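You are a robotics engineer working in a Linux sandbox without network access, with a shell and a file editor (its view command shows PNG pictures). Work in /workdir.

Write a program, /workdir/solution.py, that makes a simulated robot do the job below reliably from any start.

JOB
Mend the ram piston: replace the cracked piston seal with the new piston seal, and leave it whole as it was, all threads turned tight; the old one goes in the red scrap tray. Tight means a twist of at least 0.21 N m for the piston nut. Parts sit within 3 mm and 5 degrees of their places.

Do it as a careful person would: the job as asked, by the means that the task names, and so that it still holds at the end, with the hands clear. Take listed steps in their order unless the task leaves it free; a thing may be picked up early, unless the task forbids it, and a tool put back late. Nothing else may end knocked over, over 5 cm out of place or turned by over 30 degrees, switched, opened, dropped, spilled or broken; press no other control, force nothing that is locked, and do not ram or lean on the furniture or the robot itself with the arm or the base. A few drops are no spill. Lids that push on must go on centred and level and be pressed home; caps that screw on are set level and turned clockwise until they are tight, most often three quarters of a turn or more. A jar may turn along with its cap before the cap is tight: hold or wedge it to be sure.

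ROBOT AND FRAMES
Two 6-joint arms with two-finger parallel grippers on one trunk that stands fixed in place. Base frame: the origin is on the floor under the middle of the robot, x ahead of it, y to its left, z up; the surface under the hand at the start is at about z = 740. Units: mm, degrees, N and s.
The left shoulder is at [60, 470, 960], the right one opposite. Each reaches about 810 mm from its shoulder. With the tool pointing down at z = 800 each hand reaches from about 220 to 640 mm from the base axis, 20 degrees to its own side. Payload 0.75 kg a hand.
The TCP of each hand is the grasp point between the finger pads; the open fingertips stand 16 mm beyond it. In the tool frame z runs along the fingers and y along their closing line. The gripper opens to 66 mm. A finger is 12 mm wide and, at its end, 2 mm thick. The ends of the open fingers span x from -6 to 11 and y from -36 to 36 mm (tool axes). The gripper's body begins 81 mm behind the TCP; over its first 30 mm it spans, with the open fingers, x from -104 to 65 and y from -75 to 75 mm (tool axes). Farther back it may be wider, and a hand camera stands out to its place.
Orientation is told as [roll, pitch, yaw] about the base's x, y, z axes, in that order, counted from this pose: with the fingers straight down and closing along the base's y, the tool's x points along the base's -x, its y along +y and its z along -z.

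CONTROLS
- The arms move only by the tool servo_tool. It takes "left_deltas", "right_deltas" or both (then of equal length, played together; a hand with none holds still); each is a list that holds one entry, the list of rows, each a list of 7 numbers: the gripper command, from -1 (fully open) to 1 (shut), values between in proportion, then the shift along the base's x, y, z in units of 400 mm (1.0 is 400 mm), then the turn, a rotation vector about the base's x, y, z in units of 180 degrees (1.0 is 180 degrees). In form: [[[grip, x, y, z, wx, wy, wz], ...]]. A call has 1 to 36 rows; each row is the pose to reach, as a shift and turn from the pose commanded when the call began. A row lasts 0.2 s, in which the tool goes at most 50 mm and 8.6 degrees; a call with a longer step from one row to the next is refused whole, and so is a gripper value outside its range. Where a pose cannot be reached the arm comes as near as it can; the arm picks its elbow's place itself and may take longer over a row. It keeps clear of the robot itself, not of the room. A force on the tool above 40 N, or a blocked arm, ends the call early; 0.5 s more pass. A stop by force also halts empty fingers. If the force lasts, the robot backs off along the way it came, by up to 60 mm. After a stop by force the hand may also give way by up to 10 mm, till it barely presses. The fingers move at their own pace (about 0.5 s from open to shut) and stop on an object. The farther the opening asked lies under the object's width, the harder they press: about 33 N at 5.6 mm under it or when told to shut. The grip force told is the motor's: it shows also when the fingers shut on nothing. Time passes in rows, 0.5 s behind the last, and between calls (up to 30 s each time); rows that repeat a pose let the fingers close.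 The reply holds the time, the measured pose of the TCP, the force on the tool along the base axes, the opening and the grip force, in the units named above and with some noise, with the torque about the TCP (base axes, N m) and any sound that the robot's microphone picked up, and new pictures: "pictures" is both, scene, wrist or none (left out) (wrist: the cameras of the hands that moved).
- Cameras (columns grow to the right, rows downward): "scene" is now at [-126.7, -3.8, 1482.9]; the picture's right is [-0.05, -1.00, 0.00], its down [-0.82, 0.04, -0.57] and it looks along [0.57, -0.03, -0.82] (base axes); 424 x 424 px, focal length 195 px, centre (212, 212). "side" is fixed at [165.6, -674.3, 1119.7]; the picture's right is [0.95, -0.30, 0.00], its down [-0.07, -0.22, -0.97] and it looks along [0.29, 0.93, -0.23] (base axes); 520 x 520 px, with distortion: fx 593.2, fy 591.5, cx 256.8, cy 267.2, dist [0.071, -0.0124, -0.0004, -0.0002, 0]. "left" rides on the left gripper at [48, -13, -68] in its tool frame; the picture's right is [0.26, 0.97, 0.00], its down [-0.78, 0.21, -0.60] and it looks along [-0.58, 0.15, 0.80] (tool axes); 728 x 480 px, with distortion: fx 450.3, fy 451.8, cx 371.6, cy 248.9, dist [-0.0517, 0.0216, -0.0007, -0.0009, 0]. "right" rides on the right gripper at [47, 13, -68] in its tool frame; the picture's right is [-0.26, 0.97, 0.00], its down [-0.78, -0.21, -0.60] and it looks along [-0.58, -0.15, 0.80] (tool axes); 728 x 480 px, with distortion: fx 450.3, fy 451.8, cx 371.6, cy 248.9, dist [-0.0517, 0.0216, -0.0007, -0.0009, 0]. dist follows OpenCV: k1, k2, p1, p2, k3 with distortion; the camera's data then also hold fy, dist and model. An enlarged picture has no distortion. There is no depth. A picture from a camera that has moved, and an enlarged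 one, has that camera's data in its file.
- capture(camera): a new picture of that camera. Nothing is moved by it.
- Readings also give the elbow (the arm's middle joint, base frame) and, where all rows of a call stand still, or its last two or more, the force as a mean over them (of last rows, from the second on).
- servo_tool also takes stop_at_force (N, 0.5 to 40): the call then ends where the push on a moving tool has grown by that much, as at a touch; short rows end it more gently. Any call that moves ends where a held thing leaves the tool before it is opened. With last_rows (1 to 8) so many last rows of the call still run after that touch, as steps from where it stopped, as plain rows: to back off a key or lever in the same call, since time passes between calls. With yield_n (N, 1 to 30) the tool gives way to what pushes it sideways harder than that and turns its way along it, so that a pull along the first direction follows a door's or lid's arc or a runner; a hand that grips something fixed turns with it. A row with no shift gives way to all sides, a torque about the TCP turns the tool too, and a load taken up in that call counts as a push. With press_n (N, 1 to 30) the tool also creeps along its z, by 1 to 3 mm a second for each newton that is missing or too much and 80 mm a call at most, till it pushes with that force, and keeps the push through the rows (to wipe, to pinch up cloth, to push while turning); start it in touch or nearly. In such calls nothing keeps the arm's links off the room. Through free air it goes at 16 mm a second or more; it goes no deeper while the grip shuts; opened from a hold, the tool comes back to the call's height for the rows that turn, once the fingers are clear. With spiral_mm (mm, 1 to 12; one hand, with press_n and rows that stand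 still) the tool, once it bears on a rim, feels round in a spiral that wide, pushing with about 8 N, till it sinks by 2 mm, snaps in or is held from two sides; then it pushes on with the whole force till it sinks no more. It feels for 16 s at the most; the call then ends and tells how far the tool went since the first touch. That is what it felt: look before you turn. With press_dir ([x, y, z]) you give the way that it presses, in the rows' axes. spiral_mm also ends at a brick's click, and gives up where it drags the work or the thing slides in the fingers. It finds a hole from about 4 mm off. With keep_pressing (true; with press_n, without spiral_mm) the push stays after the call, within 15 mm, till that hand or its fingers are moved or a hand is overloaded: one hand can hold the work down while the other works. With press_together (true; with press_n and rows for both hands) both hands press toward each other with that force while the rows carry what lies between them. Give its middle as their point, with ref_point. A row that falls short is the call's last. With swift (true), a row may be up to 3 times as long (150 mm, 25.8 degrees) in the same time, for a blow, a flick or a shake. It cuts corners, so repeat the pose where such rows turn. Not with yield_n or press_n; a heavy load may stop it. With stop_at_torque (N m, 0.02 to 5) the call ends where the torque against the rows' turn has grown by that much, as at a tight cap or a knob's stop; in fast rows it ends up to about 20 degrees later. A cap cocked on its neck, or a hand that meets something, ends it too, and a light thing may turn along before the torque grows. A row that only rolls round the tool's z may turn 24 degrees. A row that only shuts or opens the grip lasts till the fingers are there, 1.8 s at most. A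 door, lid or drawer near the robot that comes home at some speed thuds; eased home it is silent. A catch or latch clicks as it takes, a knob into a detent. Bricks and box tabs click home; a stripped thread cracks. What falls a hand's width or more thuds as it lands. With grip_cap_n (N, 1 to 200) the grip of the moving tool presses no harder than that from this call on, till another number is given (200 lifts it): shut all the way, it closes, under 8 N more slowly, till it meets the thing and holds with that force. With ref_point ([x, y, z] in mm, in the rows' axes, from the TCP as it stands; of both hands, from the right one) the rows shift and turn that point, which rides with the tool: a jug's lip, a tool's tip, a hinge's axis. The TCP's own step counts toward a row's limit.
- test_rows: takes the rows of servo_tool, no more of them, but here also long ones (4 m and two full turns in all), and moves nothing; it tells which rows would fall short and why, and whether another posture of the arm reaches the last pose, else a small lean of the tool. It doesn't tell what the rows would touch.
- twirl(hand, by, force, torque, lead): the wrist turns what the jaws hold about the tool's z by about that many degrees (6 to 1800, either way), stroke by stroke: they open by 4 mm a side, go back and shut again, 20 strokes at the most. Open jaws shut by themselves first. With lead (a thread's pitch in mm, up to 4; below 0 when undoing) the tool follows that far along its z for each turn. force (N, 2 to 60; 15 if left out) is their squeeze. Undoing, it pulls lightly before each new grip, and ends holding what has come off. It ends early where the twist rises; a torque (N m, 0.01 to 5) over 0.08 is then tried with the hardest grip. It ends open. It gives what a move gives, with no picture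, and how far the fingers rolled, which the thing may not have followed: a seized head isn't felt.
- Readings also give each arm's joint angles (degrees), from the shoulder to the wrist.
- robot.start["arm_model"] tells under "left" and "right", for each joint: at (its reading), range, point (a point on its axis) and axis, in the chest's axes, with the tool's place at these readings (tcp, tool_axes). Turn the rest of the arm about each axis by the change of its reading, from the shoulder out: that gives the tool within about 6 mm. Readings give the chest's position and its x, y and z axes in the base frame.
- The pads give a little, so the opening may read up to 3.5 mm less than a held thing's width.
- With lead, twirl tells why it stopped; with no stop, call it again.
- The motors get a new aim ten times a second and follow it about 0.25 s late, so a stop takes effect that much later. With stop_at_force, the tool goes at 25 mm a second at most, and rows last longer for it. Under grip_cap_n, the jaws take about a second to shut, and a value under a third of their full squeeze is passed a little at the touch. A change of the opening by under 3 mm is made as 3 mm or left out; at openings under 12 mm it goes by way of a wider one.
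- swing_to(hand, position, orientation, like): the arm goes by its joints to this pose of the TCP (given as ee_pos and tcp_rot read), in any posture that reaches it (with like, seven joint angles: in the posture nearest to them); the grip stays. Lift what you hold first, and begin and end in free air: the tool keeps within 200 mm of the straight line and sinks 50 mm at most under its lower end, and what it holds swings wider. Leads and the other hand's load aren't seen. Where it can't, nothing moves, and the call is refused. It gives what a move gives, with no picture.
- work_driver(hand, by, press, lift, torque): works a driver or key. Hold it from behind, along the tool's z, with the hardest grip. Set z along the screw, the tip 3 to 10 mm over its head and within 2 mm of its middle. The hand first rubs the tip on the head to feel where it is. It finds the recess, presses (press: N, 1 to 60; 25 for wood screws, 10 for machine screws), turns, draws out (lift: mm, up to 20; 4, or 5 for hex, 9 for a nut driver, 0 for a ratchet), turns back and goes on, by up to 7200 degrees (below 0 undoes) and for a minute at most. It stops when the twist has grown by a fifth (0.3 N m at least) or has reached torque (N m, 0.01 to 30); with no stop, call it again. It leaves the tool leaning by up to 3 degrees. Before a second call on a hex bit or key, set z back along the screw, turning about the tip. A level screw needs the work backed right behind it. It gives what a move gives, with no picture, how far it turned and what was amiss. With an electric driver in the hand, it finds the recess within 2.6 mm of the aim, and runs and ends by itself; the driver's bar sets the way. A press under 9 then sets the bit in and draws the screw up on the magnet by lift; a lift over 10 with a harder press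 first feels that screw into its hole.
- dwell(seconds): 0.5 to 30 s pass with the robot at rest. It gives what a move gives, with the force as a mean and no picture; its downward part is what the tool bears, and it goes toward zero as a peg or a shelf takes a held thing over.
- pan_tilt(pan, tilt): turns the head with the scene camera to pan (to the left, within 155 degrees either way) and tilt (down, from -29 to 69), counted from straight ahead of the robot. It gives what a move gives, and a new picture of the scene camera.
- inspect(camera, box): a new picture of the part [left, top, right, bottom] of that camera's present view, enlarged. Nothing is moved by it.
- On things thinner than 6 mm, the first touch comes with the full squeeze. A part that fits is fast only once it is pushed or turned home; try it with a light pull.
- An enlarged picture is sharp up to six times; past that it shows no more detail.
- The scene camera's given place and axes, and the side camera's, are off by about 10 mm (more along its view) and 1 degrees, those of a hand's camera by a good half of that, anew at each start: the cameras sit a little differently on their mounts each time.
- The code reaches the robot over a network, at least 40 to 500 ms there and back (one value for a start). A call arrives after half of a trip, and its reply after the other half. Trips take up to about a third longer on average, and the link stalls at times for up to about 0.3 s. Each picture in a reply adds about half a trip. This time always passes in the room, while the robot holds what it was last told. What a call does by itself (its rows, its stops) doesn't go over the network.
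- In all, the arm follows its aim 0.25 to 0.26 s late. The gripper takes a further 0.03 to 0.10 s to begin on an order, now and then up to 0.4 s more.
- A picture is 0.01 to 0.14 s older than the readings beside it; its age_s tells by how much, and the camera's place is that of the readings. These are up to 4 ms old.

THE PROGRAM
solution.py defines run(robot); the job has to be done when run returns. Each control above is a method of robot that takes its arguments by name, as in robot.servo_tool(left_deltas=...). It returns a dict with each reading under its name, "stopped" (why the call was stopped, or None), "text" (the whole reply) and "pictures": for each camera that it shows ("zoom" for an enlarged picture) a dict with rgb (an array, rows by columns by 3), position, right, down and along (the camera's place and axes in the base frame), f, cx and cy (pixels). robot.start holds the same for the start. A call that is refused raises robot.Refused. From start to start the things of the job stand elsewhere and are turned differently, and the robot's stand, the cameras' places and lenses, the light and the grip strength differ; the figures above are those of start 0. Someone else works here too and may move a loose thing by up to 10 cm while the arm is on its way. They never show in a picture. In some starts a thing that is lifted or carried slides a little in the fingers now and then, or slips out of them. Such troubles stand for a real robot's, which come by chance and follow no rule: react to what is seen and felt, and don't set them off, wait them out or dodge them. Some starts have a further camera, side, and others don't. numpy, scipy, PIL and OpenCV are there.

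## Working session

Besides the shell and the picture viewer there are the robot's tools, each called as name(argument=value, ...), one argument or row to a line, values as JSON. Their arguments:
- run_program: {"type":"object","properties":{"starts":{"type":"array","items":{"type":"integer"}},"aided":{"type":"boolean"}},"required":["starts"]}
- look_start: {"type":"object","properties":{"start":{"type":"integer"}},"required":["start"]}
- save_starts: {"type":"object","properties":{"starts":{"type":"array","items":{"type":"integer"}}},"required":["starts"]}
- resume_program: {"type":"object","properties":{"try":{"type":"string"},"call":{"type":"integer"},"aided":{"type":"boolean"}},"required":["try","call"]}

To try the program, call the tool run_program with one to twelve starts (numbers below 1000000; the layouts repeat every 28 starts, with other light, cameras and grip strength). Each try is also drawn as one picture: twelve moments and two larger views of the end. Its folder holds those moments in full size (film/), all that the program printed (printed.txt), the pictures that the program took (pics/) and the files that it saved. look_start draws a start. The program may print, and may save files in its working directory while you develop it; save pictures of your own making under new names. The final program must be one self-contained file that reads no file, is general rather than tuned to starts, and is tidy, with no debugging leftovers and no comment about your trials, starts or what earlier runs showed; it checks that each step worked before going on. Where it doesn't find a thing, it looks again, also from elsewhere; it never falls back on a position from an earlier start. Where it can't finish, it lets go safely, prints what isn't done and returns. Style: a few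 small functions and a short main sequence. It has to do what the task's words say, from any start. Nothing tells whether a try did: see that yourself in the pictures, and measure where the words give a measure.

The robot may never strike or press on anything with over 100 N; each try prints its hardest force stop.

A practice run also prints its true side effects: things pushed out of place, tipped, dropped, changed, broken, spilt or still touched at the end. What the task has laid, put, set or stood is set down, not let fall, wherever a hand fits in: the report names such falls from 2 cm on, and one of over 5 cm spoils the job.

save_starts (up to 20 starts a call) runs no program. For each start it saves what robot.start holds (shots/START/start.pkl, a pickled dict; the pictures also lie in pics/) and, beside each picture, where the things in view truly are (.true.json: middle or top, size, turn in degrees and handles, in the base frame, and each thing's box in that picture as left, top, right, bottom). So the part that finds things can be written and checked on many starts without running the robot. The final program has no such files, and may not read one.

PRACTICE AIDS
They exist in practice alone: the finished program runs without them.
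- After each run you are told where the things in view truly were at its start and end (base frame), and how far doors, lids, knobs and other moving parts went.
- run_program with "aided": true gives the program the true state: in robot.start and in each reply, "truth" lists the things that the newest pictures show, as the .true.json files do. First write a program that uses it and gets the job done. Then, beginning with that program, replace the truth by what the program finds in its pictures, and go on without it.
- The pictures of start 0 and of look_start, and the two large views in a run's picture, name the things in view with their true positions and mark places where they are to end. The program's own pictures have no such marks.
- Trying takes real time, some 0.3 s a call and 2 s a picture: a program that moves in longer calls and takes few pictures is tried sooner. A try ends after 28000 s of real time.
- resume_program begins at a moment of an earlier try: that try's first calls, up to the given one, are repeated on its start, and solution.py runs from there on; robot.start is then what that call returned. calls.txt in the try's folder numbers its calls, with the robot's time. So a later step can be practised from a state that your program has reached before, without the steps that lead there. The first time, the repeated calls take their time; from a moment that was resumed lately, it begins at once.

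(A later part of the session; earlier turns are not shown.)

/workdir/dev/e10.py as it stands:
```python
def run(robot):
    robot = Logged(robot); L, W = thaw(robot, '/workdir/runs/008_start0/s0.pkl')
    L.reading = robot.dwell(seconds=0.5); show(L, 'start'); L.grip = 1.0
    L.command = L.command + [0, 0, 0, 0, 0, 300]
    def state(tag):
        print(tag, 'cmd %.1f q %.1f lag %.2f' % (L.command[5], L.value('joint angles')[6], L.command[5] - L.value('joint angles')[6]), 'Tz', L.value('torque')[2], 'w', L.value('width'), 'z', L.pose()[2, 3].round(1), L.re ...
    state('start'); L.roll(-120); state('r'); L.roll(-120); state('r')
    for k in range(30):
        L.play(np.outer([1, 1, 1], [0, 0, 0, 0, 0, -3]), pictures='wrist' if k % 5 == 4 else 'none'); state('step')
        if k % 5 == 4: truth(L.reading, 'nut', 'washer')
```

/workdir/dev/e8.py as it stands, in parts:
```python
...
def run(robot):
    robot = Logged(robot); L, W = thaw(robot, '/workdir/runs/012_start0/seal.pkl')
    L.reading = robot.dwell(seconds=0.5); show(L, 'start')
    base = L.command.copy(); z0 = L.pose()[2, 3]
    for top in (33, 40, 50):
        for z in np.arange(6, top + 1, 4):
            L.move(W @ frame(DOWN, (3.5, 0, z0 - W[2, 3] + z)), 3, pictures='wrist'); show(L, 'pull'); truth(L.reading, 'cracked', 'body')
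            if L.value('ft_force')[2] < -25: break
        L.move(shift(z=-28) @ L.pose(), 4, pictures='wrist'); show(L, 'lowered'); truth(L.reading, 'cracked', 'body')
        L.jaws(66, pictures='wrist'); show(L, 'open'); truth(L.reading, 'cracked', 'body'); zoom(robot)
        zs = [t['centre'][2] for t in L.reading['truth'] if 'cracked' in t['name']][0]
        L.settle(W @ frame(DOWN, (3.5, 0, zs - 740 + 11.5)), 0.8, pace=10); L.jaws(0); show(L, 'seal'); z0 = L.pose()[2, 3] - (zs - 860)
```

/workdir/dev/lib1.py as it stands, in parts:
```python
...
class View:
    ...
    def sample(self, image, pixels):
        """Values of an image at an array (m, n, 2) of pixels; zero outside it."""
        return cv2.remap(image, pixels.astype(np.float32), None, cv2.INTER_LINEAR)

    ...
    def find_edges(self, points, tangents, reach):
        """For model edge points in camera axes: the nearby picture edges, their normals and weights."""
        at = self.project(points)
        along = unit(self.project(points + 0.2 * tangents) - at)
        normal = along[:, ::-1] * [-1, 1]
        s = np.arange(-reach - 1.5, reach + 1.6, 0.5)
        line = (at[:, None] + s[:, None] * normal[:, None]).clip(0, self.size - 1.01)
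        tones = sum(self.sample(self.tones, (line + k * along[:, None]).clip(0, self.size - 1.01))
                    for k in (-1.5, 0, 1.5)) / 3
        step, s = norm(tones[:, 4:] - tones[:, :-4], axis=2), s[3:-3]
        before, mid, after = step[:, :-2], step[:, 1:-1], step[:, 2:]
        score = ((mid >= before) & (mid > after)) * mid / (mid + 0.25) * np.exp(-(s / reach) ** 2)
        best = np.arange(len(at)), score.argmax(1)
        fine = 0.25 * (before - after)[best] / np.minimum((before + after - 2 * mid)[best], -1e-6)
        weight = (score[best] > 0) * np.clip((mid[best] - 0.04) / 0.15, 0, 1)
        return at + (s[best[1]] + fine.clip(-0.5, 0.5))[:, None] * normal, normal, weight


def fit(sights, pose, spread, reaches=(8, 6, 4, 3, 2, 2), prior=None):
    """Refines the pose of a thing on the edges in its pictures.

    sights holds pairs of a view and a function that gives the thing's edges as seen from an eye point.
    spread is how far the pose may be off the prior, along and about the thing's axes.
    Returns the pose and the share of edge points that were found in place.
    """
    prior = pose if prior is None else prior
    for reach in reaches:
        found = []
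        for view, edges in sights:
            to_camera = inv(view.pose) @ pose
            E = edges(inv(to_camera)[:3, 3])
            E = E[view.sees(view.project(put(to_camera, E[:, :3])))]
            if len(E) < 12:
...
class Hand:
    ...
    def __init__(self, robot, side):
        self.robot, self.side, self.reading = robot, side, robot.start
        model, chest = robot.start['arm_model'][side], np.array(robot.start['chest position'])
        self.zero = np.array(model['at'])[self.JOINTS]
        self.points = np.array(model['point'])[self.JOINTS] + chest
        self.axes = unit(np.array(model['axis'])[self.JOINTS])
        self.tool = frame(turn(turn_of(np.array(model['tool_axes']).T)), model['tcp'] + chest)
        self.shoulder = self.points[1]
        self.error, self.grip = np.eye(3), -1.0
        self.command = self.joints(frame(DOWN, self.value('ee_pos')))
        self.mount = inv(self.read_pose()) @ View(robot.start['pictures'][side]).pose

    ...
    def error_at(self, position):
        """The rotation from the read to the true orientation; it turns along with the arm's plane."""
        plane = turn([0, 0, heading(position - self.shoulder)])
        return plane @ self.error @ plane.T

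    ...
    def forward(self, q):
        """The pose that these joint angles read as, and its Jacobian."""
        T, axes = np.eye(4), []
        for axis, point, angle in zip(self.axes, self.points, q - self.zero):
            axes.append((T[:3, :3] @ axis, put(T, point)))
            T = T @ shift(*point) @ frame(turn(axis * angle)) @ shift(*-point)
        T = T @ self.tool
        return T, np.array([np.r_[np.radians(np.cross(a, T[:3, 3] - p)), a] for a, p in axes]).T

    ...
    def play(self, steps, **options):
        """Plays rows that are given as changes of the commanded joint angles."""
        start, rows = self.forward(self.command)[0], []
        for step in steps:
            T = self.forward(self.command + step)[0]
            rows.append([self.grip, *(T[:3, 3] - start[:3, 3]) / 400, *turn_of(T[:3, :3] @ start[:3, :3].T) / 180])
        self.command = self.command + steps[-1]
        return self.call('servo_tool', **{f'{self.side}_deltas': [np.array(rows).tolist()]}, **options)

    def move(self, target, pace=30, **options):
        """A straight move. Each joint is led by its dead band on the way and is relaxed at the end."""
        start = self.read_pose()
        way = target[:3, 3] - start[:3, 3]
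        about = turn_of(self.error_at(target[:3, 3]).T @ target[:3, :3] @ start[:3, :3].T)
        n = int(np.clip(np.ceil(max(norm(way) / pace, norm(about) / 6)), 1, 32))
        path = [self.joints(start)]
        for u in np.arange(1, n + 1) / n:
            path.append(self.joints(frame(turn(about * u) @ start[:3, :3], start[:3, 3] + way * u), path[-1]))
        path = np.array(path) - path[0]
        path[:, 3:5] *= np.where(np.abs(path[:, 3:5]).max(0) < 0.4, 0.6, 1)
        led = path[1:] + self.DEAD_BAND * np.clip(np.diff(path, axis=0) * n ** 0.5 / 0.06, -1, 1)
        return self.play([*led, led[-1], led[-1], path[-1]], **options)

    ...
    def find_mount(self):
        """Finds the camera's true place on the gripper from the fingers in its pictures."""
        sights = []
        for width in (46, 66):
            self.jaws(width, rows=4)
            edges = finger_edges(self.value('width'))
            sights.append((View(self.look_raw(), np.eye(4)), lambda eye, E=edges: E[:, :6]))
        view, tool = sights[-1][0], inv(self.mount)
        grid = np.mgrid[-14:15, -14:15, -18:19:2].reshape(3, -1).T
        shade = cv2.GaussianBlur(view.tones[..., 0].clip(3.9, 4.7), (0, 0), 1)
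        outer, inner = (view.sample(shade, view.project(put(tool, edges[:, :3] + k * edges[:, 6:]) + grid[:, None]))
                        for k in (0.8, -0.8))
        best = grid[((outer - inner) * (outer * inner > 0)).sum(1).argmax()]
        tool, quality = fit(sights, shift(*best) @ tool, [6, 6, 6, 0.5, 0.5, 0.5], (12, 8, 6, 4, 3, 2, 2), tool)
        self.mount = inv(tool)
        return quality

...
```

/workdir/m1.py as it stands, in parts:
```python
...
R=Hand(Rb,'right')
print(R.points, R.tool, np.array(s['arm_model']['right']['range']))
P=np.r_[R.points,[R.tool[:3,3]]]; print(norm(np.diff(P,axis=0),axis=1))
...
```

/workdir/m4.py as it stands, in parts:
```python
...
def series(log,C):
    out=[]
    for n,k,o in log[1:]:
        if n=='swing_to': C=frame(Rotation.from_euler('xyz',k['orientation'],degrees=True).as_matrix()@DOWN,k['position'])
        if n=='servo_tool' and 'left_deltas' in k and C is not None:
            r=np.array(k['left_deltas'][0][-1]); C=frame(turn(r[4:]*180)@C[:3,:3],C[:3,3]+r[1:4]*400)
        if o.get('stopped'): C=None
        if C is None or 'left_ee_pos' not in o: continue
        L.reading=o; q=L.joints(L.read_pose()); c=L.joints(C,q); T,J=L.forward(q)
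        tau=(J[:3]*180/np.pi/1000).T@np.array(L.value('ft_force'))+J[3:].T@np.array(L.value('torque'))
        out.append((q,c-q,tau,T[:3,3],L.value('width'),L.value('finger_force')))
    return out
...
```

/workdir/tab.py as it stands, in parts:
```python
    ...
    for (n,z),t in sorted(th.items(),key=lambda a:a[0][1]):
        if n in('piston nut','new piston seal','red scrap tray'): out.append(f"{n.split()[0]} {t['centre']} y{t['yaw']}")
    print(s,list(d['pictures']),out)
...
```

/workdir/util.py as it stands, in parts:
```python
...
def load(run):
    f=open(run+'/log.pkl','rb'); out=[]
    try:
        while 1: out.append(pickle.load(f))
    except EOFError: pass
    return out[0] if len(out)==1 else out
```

```bash
mkdir -p /workdir/src; cd /workdir; cat > src/a_geo.py <<'E'
"""Replaces the cracked seal of the ram piston.

The left hand takes the stack off the rod and lays it out on the mat. It holds the piston down while the right hand
draws the seal off the hub and scraps it, then builds the stack up again with the new seal and tightens the nut.
Lengths are in mm, angles in degrees, and poses are 4 x 4 matrices in the base frame.
"""
import cv2
import numpy as np
from numpy.linalg import inv, norm
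from scipy.spatial.transform import Rotation


class Mishap(Exception):
    """A move went wrong; the step can be tried again."""


class Unfinished(Exception):
    """A step of the job can't be done."""


# ---------------------------------------------------------------- geometry

DOWN = np.diag([-1.0, 1.0, -1.0])


def turn(vector):
    return Rotation.from_rotvec(vector, degrees=True).as_matrix()


def turn_of(R):
    return Rotation.from_matrix(R).as_rotvec(degrees=True)


def frame(R=np.eye(3), p=(0, 0, 0)):
    T = np.eye(4)
    T[:3, :3], T[:3, 3] = R, p
    return T


def shift(x=0.0, y=0.0, z=0.0):
    return frame(p=(x, y, z))


def spin(angle):
    return frame(turn([0, 0, angle]))


def twist(x):
    return frame(turn(x[3:]), x[:3])


def put(T, points):
    return np.asarray(points, float) @ T[:3, :3].T + T[:3, 3]


def unit(v):
    return v / (norm(v, axis=-1, keepdims=True) + 1e-9)


def heading(v):
    return np.degrees(np.arctan2(v[1], v[0]))


def upright(T):
    return shift(*T[:3, 3]) @ spin(heading(T[:3, 0]))


def tilt_of(T):
    return np.degrees(np.arccos(min(1.0, abs(T[2, 2]))))


def difference(A, B):
    """The shift and the rotation vector that lead from pose A to pose B."""
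    return np.r_[B[:3, 3] - A[:3, 3], turn_of(B[:3, :3] @ A[:3, :3].T)]


def between(A, B, share):
    way = difference(A, B) * share
    return frame(turn(way[3:]) @ A[:3, :3], A[:3, 3] + way[:3])


def grid(*axes):
    return np.stack(np.meshgrid(*axes, indexing='ij'), -1).reshape(-1, len(axes)).astype(float)


def polygon(radius, sides=48):
    angles = np.arange(sides) * 2 * np.pi / sides
    return radius * np.c_[np.cos(angles), np.sin(angles)]


def rectangle(a, b):
    return np.array([[a, b], [-a, b], [-a, -b], [a, -b]], float)


def at_height(outline, z):
    return np.c_[outline, np.full(len(outline), z)]


# A solid is an upright prism: (outline, foot, top).

def moved(solids, T):
    return [(outline @ T[:2, :2].T + T[:2, 3], foot + T[2, 3], top + T[2, 3]) for outline, foot, top in solids]


def corners(solids):
    return np.vstack([at_height(outline, z) for outline, *ends in solids for z in ends])


def depths(points, solid):
    """How far the points lie under each face of a solid."""
    outline, foot, top = solid
    sides = unit((np.roll(outline, -1, 0) - outline)[:, ::-1] * [1, -1])
    return np.c_[(sides * outline).sum(1) - points[:, :2] @ sides.T, top - points[:, 2], points[:, 2] - foot]


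def gap(points, solids):
    return min(-depths(points, solid).min(1).max() for solid in solids)


def hidden(points, eye, solids):
    """Which points lie behind one of the solids, seen from the eye."""
    result = np.zeros(len(points), bool)
    for solid in solids:
        depth = depths(points, solid) - 0.15
        rate = depth - depths(eye[None], solid) + 0.15 + 1e-9
        enter = np.where(rate < 0, depth / rate, 0).max(1).clip(0)
        result |= enter < np.where(rate > 0, depth / rate, 1).min(1).clip(None, 1)
    return result


# An array of edges has a row for each point: the point, then its tangent.

def rim(outline, z):
    if len(outline) > 6:
        return np.c_[at_height(outline, z), at_height(unit(outline[:, ::-1] * [-1, 1]), 0)]
    sides, shares = np.roll(outline, -1, 0) - outline, np.linspace(0.08, 0.92, 24 if len(outline) == 4 else 7)
    points = (outline[:, None] + shares[:, None] * sides[:, None]).reshape(-1, 2)
    return np.c_[at_height(points, z), at_height(np.repeat(unit(sides), len(shares), 0), 0)]


def facing(edges, eye):
    return ((eye[:2] - edges[:, :2]) * edges[:, 4:2:-1] * [1, -1]).sum(1) > 0


def outline_edges(solid, eye):
    """The edges of a solid that stand out when it is seen from the eye."""
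    outline, foot, top = solid
    upper, lower = rim(outline, top), rim(outline, foot)
    bearing = outline @ [-eye[1], eye[0]] / ((eye[:2] - outline) @ eye[:2])
    flanks = [[*outline[i], z, 0, 0, 1] for i in (bearing.argmin(), bearing.argmax())
              for z in np.arange(foot + 1.5, top - 1, 2.5)]
    return np.vstack([upper[(facing(upper, eye) != (eye[2] > top)) | (len(outline) <= 6)],
                      lower[facing(lower, eye) != (eye[2] < foot)], *flanks])


def bore_edges(radius, foot, top, eye):
    """The near edge of a bore's mouth, and what shows of its far end."""
    mouth, end = rim(polygon(radius), top), rim(polygon(radius), foot)
    sight = end[:, :2] + (eye[:2] - end[:, :2]) * (top - foot) / (eye[2] - foot)
    return np.r_[mouth[facing(mouth, eye)], end[norm(sight, axis=1) < radius - 0.2]]

E
cat > src/b_things.py <<'E'

# ---------------------------------------------------------------- the things of the job

# Tones are (brightness, red over green, blue over green) in log units, counted from the mat's.
MAT, RED, BLUE, ORANGE = (0, 0, 0), (-0.65, 2.55, 0.1), (-0.1, -0.6, 1.25), (-0.2, 1.4, -0.75)
BRASS, WHITE, STEEL, BLACK = (-0.2, 0.5, -0.7), (0.55, 0.35, 0.25), (0.2, 0.3, 0.35), (-0.8, 0.3, 0.4)

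TABLE_HEIGHT = 740
ROD_TOP, HUB_TOP = 173.5, 142.5
ROD_BORE, HUB_BORE = 10.4, 17.35
NUT_HOME, NUT_LEAD, NUT_TORQUE = 162.5, 1.5, 0.5


class Thing:
    """A rigid thing whose place is told from the thing (or hand) that carries it.

    marks pairs tones with the points that show them. seat is the height of its foot on the ram, and tip the
    height of the fingertips over its foot when it is gripped, with the jaws that width apart.
    """

    def __init__(self, name, solids=(), marks=(), bore=0.0, seat=0.0, width=0.0, tip=2.0):
        self.name, self.solids, self.marks, self.bore = name, list(solids), list(marks), bore
        self.seat, self.width, self.tip = seat, width, tip
        self.base, self.place, self.load = None, np.eye(4), []

    @property
    def pose(self):
        return self.base.pose @ self.place if self.base else self.place

    def put_on(self, base, pose):
        if self.base:
            self.base.load.remove(self)
        base.load.append(self)
        self.base, self.place = base, inv(base.pose) @ pose

    def shape(self, without=None):
        """Its solids, with those of all that it carries."""
        return self.solids + [solid for thing in self.load if thing is not without
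                              for solid in moved(thing.shape(without), thing.place)]

    def edges(self):
        """A function that gives the edges that are seen from an eye point."""
        solids = self.shape()
        screens = moved(self.base.shape(without=self), inv(upright(self.place))) if self.base else []
        screens = [solid for solid in screens if norm(solid[0].mean(0)) < 160]

        def seen_from(eye):
            edges = np.vstack([outline_edges(solid, eye) for solid in solids])
            edges = edges[~hidden(edges[:, :3], eye, solids)]
            if self.bore and eye[2] > self.solids[-1][2] + 20:
                edges = np.r_[edges, bore_edges(self.bore, self.solids[0][1] + 0.3, self.solids[-1][2] - 0.3, eye)]
            return edges[~hidden(edges[:, :3], eye, screens)]

        return seen_from


def disc(radius, foot, top, sides=48):
    """A turned part as a solid, without its chamfers."""
    chamfer = 0.5 if sides > 6 else 0.2
    return polygon(radius, sides), foot + chamfer, top - chamfer


def circle(radius, z):
    return at_height(polygon(radius, 16), z)


def band(radius, z):
    """Points on the side of a ring that is turned to the robot."""
    return at_height(polygon(radius, 24)[9:16], z)


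def ring(name, tone, radius, height, bore, seat, sides=48):
    face = radius * np.cos(np.pi / sides)
    marks = [(tone, circle((face + bore) / 2, height)), (MAT, circle(radius + height + 4, 0))]
    return Thing(name, [disc(radius, 0, height, sides)], marks, bore, seat, 2 * face - 1)


def make_ram():
    solids = [(rectangle(52, 62), 0, 7.5), (rectangle(27.1, 38.1), 10.5, 43.3), disc(15, 43, 85), disc(10, 84, ROD_TOP)]
    marks = [(ORANGE, band(25, 101.5)), (ORANGE, band(25, 137.5)), (BRASS, circle(13, 176.5)), (MAT, band(95, 0))]
    return Thing('ram', solids, marks)


def make_piston():
    """The piston body with the guide ring and the back-up ring that stay on it."""
    solids = [disc(24, 0, 12), disc(25, 12, 22), disc(24.5, 22, 29), disc(17, 28.5, 58)]
    marks = [(ORANGE, band(25, 17)), (WHITE, band(24.5, 25.5)), (STEEL, circle(13.5, 58)), (MAT, band(36, 0))]
    return Thing('piston body', solids, marks, ROD_BORE, seat=84.5, width=33, tip=44)


def make_tray():
    marks = [(RED, np.r_[rim(rectangle(53, 68), 35)[::6, :3], circle(20, 4)]), (MAT, circle(115, 0))]
    return Thing('scrap tray', [(rectangle(55, 70), 0, 35)], marks)

E
cat > src/c_vision.py <<'E'

# ---------------------------------------------------------------- pictures

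MAT_POINTS = grid(np.arange(240, 660, 4), np.arange(-300, 640, 4), [TABLE_HEIGHT])


class View:
    """A picture, with the pose of its camera and the part of it that nothing in the hand covers."""

    def __init__(self, picture, pose=None):
        self.rgb = picture['rgb']
        self.size = np.array(self.rgb.shape[1::-1])
        axes = np.array([picture['right'], picture['down'], picture['along']]).T
        self.pose = frame(turn(turn_of(axes)), picture['position']) if pose is None else pose
        self.focal = np.array([picture['f'], picture.get('fy', picture['f'])])
        self.centre = np.array([picture['cx'], picture['cy']]) - 0.5
        self.dist = np.array(picture.get('dist', np.zeros(5)), float)
        r, g, b = np.log(cv2.GaussianBlur(self.rgb.astype(np.float32), (0, 0), 0.7) + 14).transpose(2, 0, 1)
        self.tones = np.dstack([(r + g + b) / 3, 2 * (r - g), 2 * (b - g)])
        self.free = np.ones(self.rgb.shape[:2], np.float32)

    def project(self, points):
        """Pixels of points that are given in the camera's axes."""
        x, y = np.moveaxis(points[..., :2] / np.maximum(points[..., 2:], 1), -1, 0)
        k1, k2, p1, p2, k3 = self.dist
        r = np.minimum(x * x + y * y, 2)
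        gain = 1 + r * (k1 + r * (k2 + r * k3))
        return np.stack([x * gain + 2 * p1 * x * y + p2 * (r + 2 * x * x),
                         y * gain + 2 * p2 * x * y + p1 * (r + 2 * y * y)], -1) * self.focal + self.centre

    def pixels(self, points):
        return self.project(put(inv(self.pose), points))

    def sample(self, image, pixels):
        """Values of an image at an array (m, n, 2) of pixels; zero outside it."""
        return cv2.remap(image, pixels.astype(np.float32), None, cv2.INTER_LINEAR)

    def sees(self, pixels):
        inside = ((pixels > 3) & (pixels < self.size - 4)).all(-1)
        return inside & (self.sample(self.free, pixels[None])[0] > 0.5)

    def cover(self, points):
        """Leaves out the part of the picture that lies behind these points."""
        hull = cv2.convexHull(self.pixels(points).clip(-3000, 3000).astype(np.int32))
        cv2.fillConvexPoly(self.free, hull, 0)
        cv2.polylines(self.free, [hull], True, 0, 7)

    def likeness(self, tone):
        """For each pixel, from 0 to 1, how much it looks like the tone."""
        tones = self.tones[::4, ::4].reshape(-1, 3)
        green = tones[(tones[:, 1] < -0.08) & (tones[:, 2] < -0.12) & (tones[:, 1:].sum(1) < -0.45)]
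        mat = np.median(green if len(green) else tones, 0)
        spread = 0.13 + 0.27 * norm(tone[1:])
        return np.exp(-np.square((self.tones - mat - tone) / [0.55, spread, spread]).sum(2)).astype(np.float32)

    def search(self, marks, places):
        """The place at which the marks match the picture best, and how well they do, from 0 to 1."""
        score = np.ones(len(places))
        for tone, points in marks:
            pixels = self.pixels(places[:, None] + points)
            free = self.sample(self.free, pixels)
            score *= (self.sample(self.likeness(tone), pixels) * free).sum(1) / free.sum(1).clip(len(points) / 2)
        return places[score.argmax()], score.max() ** (1 / len(marks))

    def find_edges(self, points, tangents, reach):
        """For model edge points in camera axes: the nearby picture edges, their normals and weights."""
        at = self.project(points)
        along = unit(self.project(points + 0.2 * tangents) - at)
        normal = along[:, ::-1] * [-1, 1]
        s = np.arange(-reach - 1.5, reach + 1.6, 0.5)
        line = at[:, None] + s[:, None] * normal[:, None]
        tones = sum(self.sample(self.tones, (line + k * along[:, None]).clip(0, self.size - 1.01))
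                    for k in (-1.5, 0, 1.5)) / 3
        step, s = norm(tones[:, 4:] - tones[:, :-4], axis=2), s[3:-3]
        before, mid, after = step[:, :-2], step[:, 1:-1], step[:, 2:]
        score = ((mid >= before) & (mid > after)) * mid / (mid + 0.25) * np.exp(-(s / reach) ** 2)
        best = np.arange(len(at)), score.argmax(1)
        fine = 0.25 * (before - after)[best] / np.minimum((before + after - 2 * mid)[best], -1e-6)
        weight = (score[best] > 0) * np.clip((mid[best] - 0.04) / 0.15, 0, 1)
        return at + (s[best[1]] + fine.clip(-0.5, 0.5))[:, None] * normal, normal, weight


def fit(sights, prior, spread, start=None):
    """Refines the pose of a thing on the edges in its pictures.

    sights holds pairs of a view and a function that gives the thing's edges as seen from an eye point.
    spread is how far the pose may be off the prior, along and about the thing's axes.
    Returns the share of edge points that were found in place, and the pose.
    """
    pose, stiffness = prior if start is None else start, np.diag(1 / np.square(spread))
    for reach in (14, 10, 8, 6, 4, 3, 2, 2):
        misses, slopes, weights = [], [], []
        for view, seen_from in sights:
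            to_camera = inv(view.pose) @ pose
            edges = seen_from(inv(to_camera)[:3, 3])
            if len(edges):
                edges = edges[view.sees(view.project(put(to_camera, edges[:, :3])))]
            if len(edges) < 20:
                return 0.0, pose
            at, normal, weight = view.find_edges(put(to_camera, edges[:, :3]), edges[:, 3:] @ to_camera[:3, :3].T, reach)
            miss, *nudged = [((view.project(put(to_camera @ twist(x), edges[:, :3])) - at) * normal).sum(1)
                             for x in np.r_[np.zeros((1, 6)), np.eye(6) / 100]]
            misses.append(miss), slopes.append((nudged - miss).T * 100), weights.append(weight)
        miss, slope, weight = map(np.concatenate, (misses, slopes, weights))
        x, off = np.zeros(6), difference(np.eye(4), inv(prior) @ pose)
        for _ in range(12):
            trust = slope.T * weight / (1 + ((miss + slope @ x) * 4 / reach) ** 2) / max(reach, 3)
            x = -np.linalg.solve(trust @ slope + stiffness, trust @ miss + stiffness @ off)
        pose = pose @ twist(x)
    return float(np.mean((np.abs(miss + slope @ x) < 1) & (weight > 0.2))), pose


def best_fit(view, thing, guesses, spread):
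    """The best of the fits that begin at these poses; a very good one ends the search."""
    best, edges = (0.0, guesses[0]), thing.edges()
    for guess in guesses:
        best = max(best, fit([(view, edges)], guess, spread), key=lambda result: result[0])
        if best[0] > 0.8:
            break
    return best

E
cat > src/d_hand.py <<'E'

# ---------------------------------------------------------------- the arms

def block(*spans):
    return grid(*(np.linspace(low, high, int((high - low) / 18) + 2) for low, high in spans))


# Points on the gripper's body, in the tool frame: rail, motor, bracket and camera.
GRIPPER = np.vstack([block((-35, 30), (-75, 75), (-107, -68)), block((-30, 30), (-30, 30), (-230, -100)),
                     block((-104, -30), (-25, 25), (-170, -108)), block((42, 74), (-30, 30), (-110, -62))])


def finger(side, width, lengths):
    """Points on the edges of one finger, at these lengths from its tip."""
    return np.array([[x + dx * up, side * (width / 2 + y + dy * up), 16 - up] for up in lengths
                     for x, y, dx, dy in ((8.8, 0, 0.21, 0.1), (8.8, 2.5, 0.21, 0.41), (-0.9, 0, -0.36, 0.1))])


def finger_edges(width):
    """The outline of both fingers as their camera sees it: points, tangents and outward directions."""
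    up, across = np.linspace(2, 50, 24)[:, None], np.linspace(0.15, 0.85, 8)[:, None]
    near, far = np.array([0.211, 0.41, -1]), np.array([-0.358, 0.099, -1])
    lines = [([8.76, 2.44, 16] + 0.7 * up * near, near, [1, 1, 0]), ([-0.91, 0, 16] + up * far, far, [-1, -1, 0]),
             ([-0.91, 0, 16] + across * [9.67, 0, 0], [1, 0, 0], [0, -1, 1])]
    one = np.vstack([np.c_[p + [0, width / 2, 0], np.tile(np.r_[t, o], (len(p), 1))] for p, t, o in lines])
    return np.r_[one, one * np.tile([1, -1, 1], 3)]


def grasp(yaw, lean, tip):
    """The tool's pose from the foot of a ring, with the fingertips on its diameter and that far above its foot.

    The fingers lean out of the vertical and point toward the heading yaw.
    """
    slope = frame(turn([0, -lean, 0]) @ DOWN)
    return spin(yaw) @ shift(z=tip + 5.3 * np.sin(np.radians(lean))) @ slope @ shift(-3.5, 0, -16)


class Hand(Thing):
    """One arm. Its pose is that of the TCP, with the tilt error of the readings taken out."""

    JOINTS = [0, 1, 3, 4, 5, 6]
    DEAD_BAND = np.array([0.16, 0.58, 0.18, 0.0, 0.02, 0.03])

    def __init__(self, robot, readings, side):
        super().__init__(side)
        self.robot, self.readings = robot, readings
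        model, chest = robot.start['arm_model'][side], np.array(robot.start['chest position'])
        self.zero, self.limits = np.array(model['at'])[self.JOINTS], np.array(model['range'])[self.JOINTS]
        self.points, self.axes = np.array(model['point'])[self.JOINTS] + chest, unit(np.array(model['axis'])[self.JOINTS])
        self.tool = frame(turn(turn_of(np.array(model['tool_axes']).T)), model['tcp'] + chest)
        self.error, self.grip = np.eye(3), -1.0
        self.command = self.joints(frame(DOWN, self.value('ee_pos')))
        self.sag = self.command - self.angles()
        self.mount = inv(self.read_pose()) @ View(robot.start['pictures'][side]).pose

    def value(self, name):
        return self.readings[f'{self.name}_{name}']

    def angles(self):
        return np.array(self.value('joint angles'))[self.JOINTS]

    def read_pose(self):
        R = Rotation.from_euler('xyz', self.value('tcp_rot'), degrees=True).as_matrix()
        return frame(R @ DOWN, self.value('ee_pos'))

    def bearing(self, pose):
        return heading(pose[:3, 3] - self.points[1])

    def error_at(self, pose):
        """The rotation from the read to the true orientation; it turns along with the arm's plane."""
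        plane = turn([0, 0, self.bearing(pose)])
        return plane @ self.error @ plane.T

    @property
    def pose(self):
        T = self.read_pose()
        return frame(self.error_at(T) @ T[:3, :3], T[:3, 3])

    def level(self, seen):
        """Corrects the tilt error by the seen pose of an upright thing, and returns that thing's true pose."""
        before, across = self.pose, np.cross(seen[:3, 2], [0, 0, 1])
        plane = turn([0, 0, self.bearing(before)])
        self.error = plane.T @ turn(unit(across) * tilt_of(seen)) @ plane @ self.error
        return self.pose @ inv(before) @ seen

    def forward(self, q):
        """The pose that these joint angles read as, and its Jacobian."""
        T, axes = np.eye(4), []
        for R, axis, point in zip(turn(self.axes * (q - self.zero)[:, None]), self.axes, self.points):
            axes.append((T[:3, :3] @ axis, put(T, point)))
            T = T @ frame(R, point - R @ point)
        T = T @ self.tool
        axis, point = np.array(axes).transpose(1, 0, 2)
        return T, np.c_[np.radians(np.cross(axis, T[:3, 3] - point)), axis].T

    def joints(self, target, q=None):
        q = self.angles() if q is None else q
        for _ in range(30):
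            T, jacobian = self.forward(q)
            miss = difference(T, target)
            if np.abs(miss).max() < 0.005:
                break
            step = np.linalg.lstsq(jacobian, miss, rcond=1e-4)[0]
            q = q + step / max(1, np.abs(step).max() / 10)
        return q

    def reaches(self, target):
        q, margin = self.joints(target), np.array([5, 2, 12, 5, 5, 5])
        inside = (q > self.limits[:, 0] + margin) & (q < self.limits[:, 1] - margin)
        return inside.all() and norm(difference(self.forward(q)[0], target)) < 0.1

    def hull(self, width=66):
        """Points on the gripper and on what it holds, in the tool frame."""
        fingers = [finger(side, width, (0, 10, 20, 35, 50, 65)) for side in (1, -1)]
        return np.vstack([GRIPPER, *fingers, *(put(part.place, corners(part.shape())[::4]) for part in self.load)])

    def play(self, steps, **options):
        """Plays rows that are given as changes of the commanded joint angles."""
        start = self.forward(self.command)[0]
        rows = [[self.grip, *difference(start, self.forward(self.command + step)[0]) / np.repeat([400, 180], 3)]
                for step in steps]
        reply = self.robot.servo_tool(**{f'{self.name}_deltas': [np.array(rows).tolist()]}, **options)
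        self.readings.update(reply)
        stop = reply['stopped'] or ''
        self.command = self.angles() + self.sag if stop or 'press_n' in options else self.command + steps[-1]
        if 'left the tool' in stop or (stop and not {'press_n', 'stop_at_torque'} & set(options)):
            raise Mishap(stop)
        return reply

    def wait(self, rows=1, **options):
        return self.play([np.zeros(6)] * rows, **options)

    def move(self, target, pace=36):
        """A straight move. Each joint is led by its dead band on the way and is relaxed at the end."""
        start, end = self.read_pose(), frame(self.error_at(target).T @ target[:3, :3], target[:3, 3])
        way = difference(start, end)
        n = int(np.clip(np.ceil(max(norm(way[:3]) / pace, norm(way[3:]) / 6)), 1, 33))
        path = [self.joints(start)]
        for share in np.arange(1, n + 1) / n:
            path.append(self.joints(between(start, end, share), path[-1]))
        path = np.array(path) - path[0]
        path[:, 3:5] *= np.where(np.abs(path[:, 3:5]).max(0) < 0.4, 0.6, 1)
        led = path[1:] + self.DEAD_BAND * np.clip(np.diff(path, axis=0) * n ** 0.5 / 0.06, -1, 1)
        self.play([*led, led[-1], led[-1], path[-1]])

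    def settle(self, target, tolerance=0.7, pace=12):
        """Moves in free air until the readings are within the tolerance of the target."""
        for _ in range(8):
            miss = difference(self.pose, target)
            if max(norm(miss[:2]), abs(miss[2]) * 0.7, norm(miss[3:])) < tolerance:
                break
            self.move(target, pace)
        self.sag = self.command - self.angles()

    def push(self, rise, limit, step=12):
        """Moves up or down by rise, in steps, against a force up to the limit. Returns the way that is left."""
        goal, idle, way = self.pose[2, 3] + rise, self.value('ft_force')[2], np.sign(rise)
        for _ in range(int(abs(rise) / step + limit / 2)):
            left, spare = way * (goal - self.pose[2, 3]), limit - way * (idle - self.value('ft_force')[2])
            if left < 0.5 or spare < 0:
                break
            self.move(shift(z=way * min(step, left + 1, max(spare / 1.5, 2))) @ self.pose, max(2, step / 3))
        return way * (goal - self.pose[2, 3])

    def relax(self):
        """Takes back what the command lies beyond a touch."""
        self.play(np.outer([0.5, 1, 1], self.angles() + self.sag - self.command))

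    def roll_room(self, way):
        """How far the last joint can still turn counter-clockwise (way 1) or clockwise, as seen from above."""
        return self.limits[5, 1] - 4 - way * np.sign(self.forward(self.command)[1][5, 5]) * self.command[5]

    def roll(self, angle, pace=18, **options):
        """Turns the last joint alone, counter-clockwise as seen from above. Tells whether it was stopped."""
        calls = int(abs(angle) / 172) + 1
        n, change = int(abs(angle) / calls / pace) + 1, angle / calls * np.sign(self.forward(self.command)[1][5, 5])
        rows = np.outer(np.arange(1, n + 1) / n, [0, 0, 0, 0, 0, change])
        return any(self.play(rows, **options)['stopped'] for _ in range(calls))

    def jaws(self, width):
        grip = float(np.clip(1 - width / 33, -1, 1))
        if grip != self.grip:
            self.grip = grip
            self.wait(3)

    def look(self):
        view = View(self.wait(pictures='wrist')['pictures'][self.name], self.pose @ self.mount)
        for side in (1, -1):
            view.cover(put(self.pose, finger(side, self.value('width'), (0, 20, 40, 55))))
        return view

    def find_mount(self):
        """Finds the camera's true place on the gripper from the fingers in its pictures."""
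        sights = []
        for width in (46, 66):
            self.jaws(width)
            view, edges = self.look(), finger_edges(self.value('width'))
            view.pose, view.free[:] = np.eye(4), 1
            sights.append((view, lambda eye, edges=edges: edges[:, :6]))
        tool, shifts = inv(self.mount), grid(range(-14, 15), range(-14, 15), range(-18, 19, 2))
        shade = cv2.GaussianBlur(view.tones[..., 0].clip(3.9, 4.7), (0, 0), 1)
        outer, inner = (view.sample(shade, view.project(put(tool, edges[:, :3] + k * edges[:, 6:]) + shifts[:, None]))
                        for k in (0.8, -0.8))
        best = shifts[((outer - inner) * (outer * inner > 0)).sum(1).argmax()]
        quality, tool = fit(sights, tool, [6, 6, 6, 0.5, 0.5, 0.5], shift(*best) @ tool)
        if quality > 0.5:
            self.mount = inv(tool)
        return quality > 0.5

E
```

```text
(no output)
```

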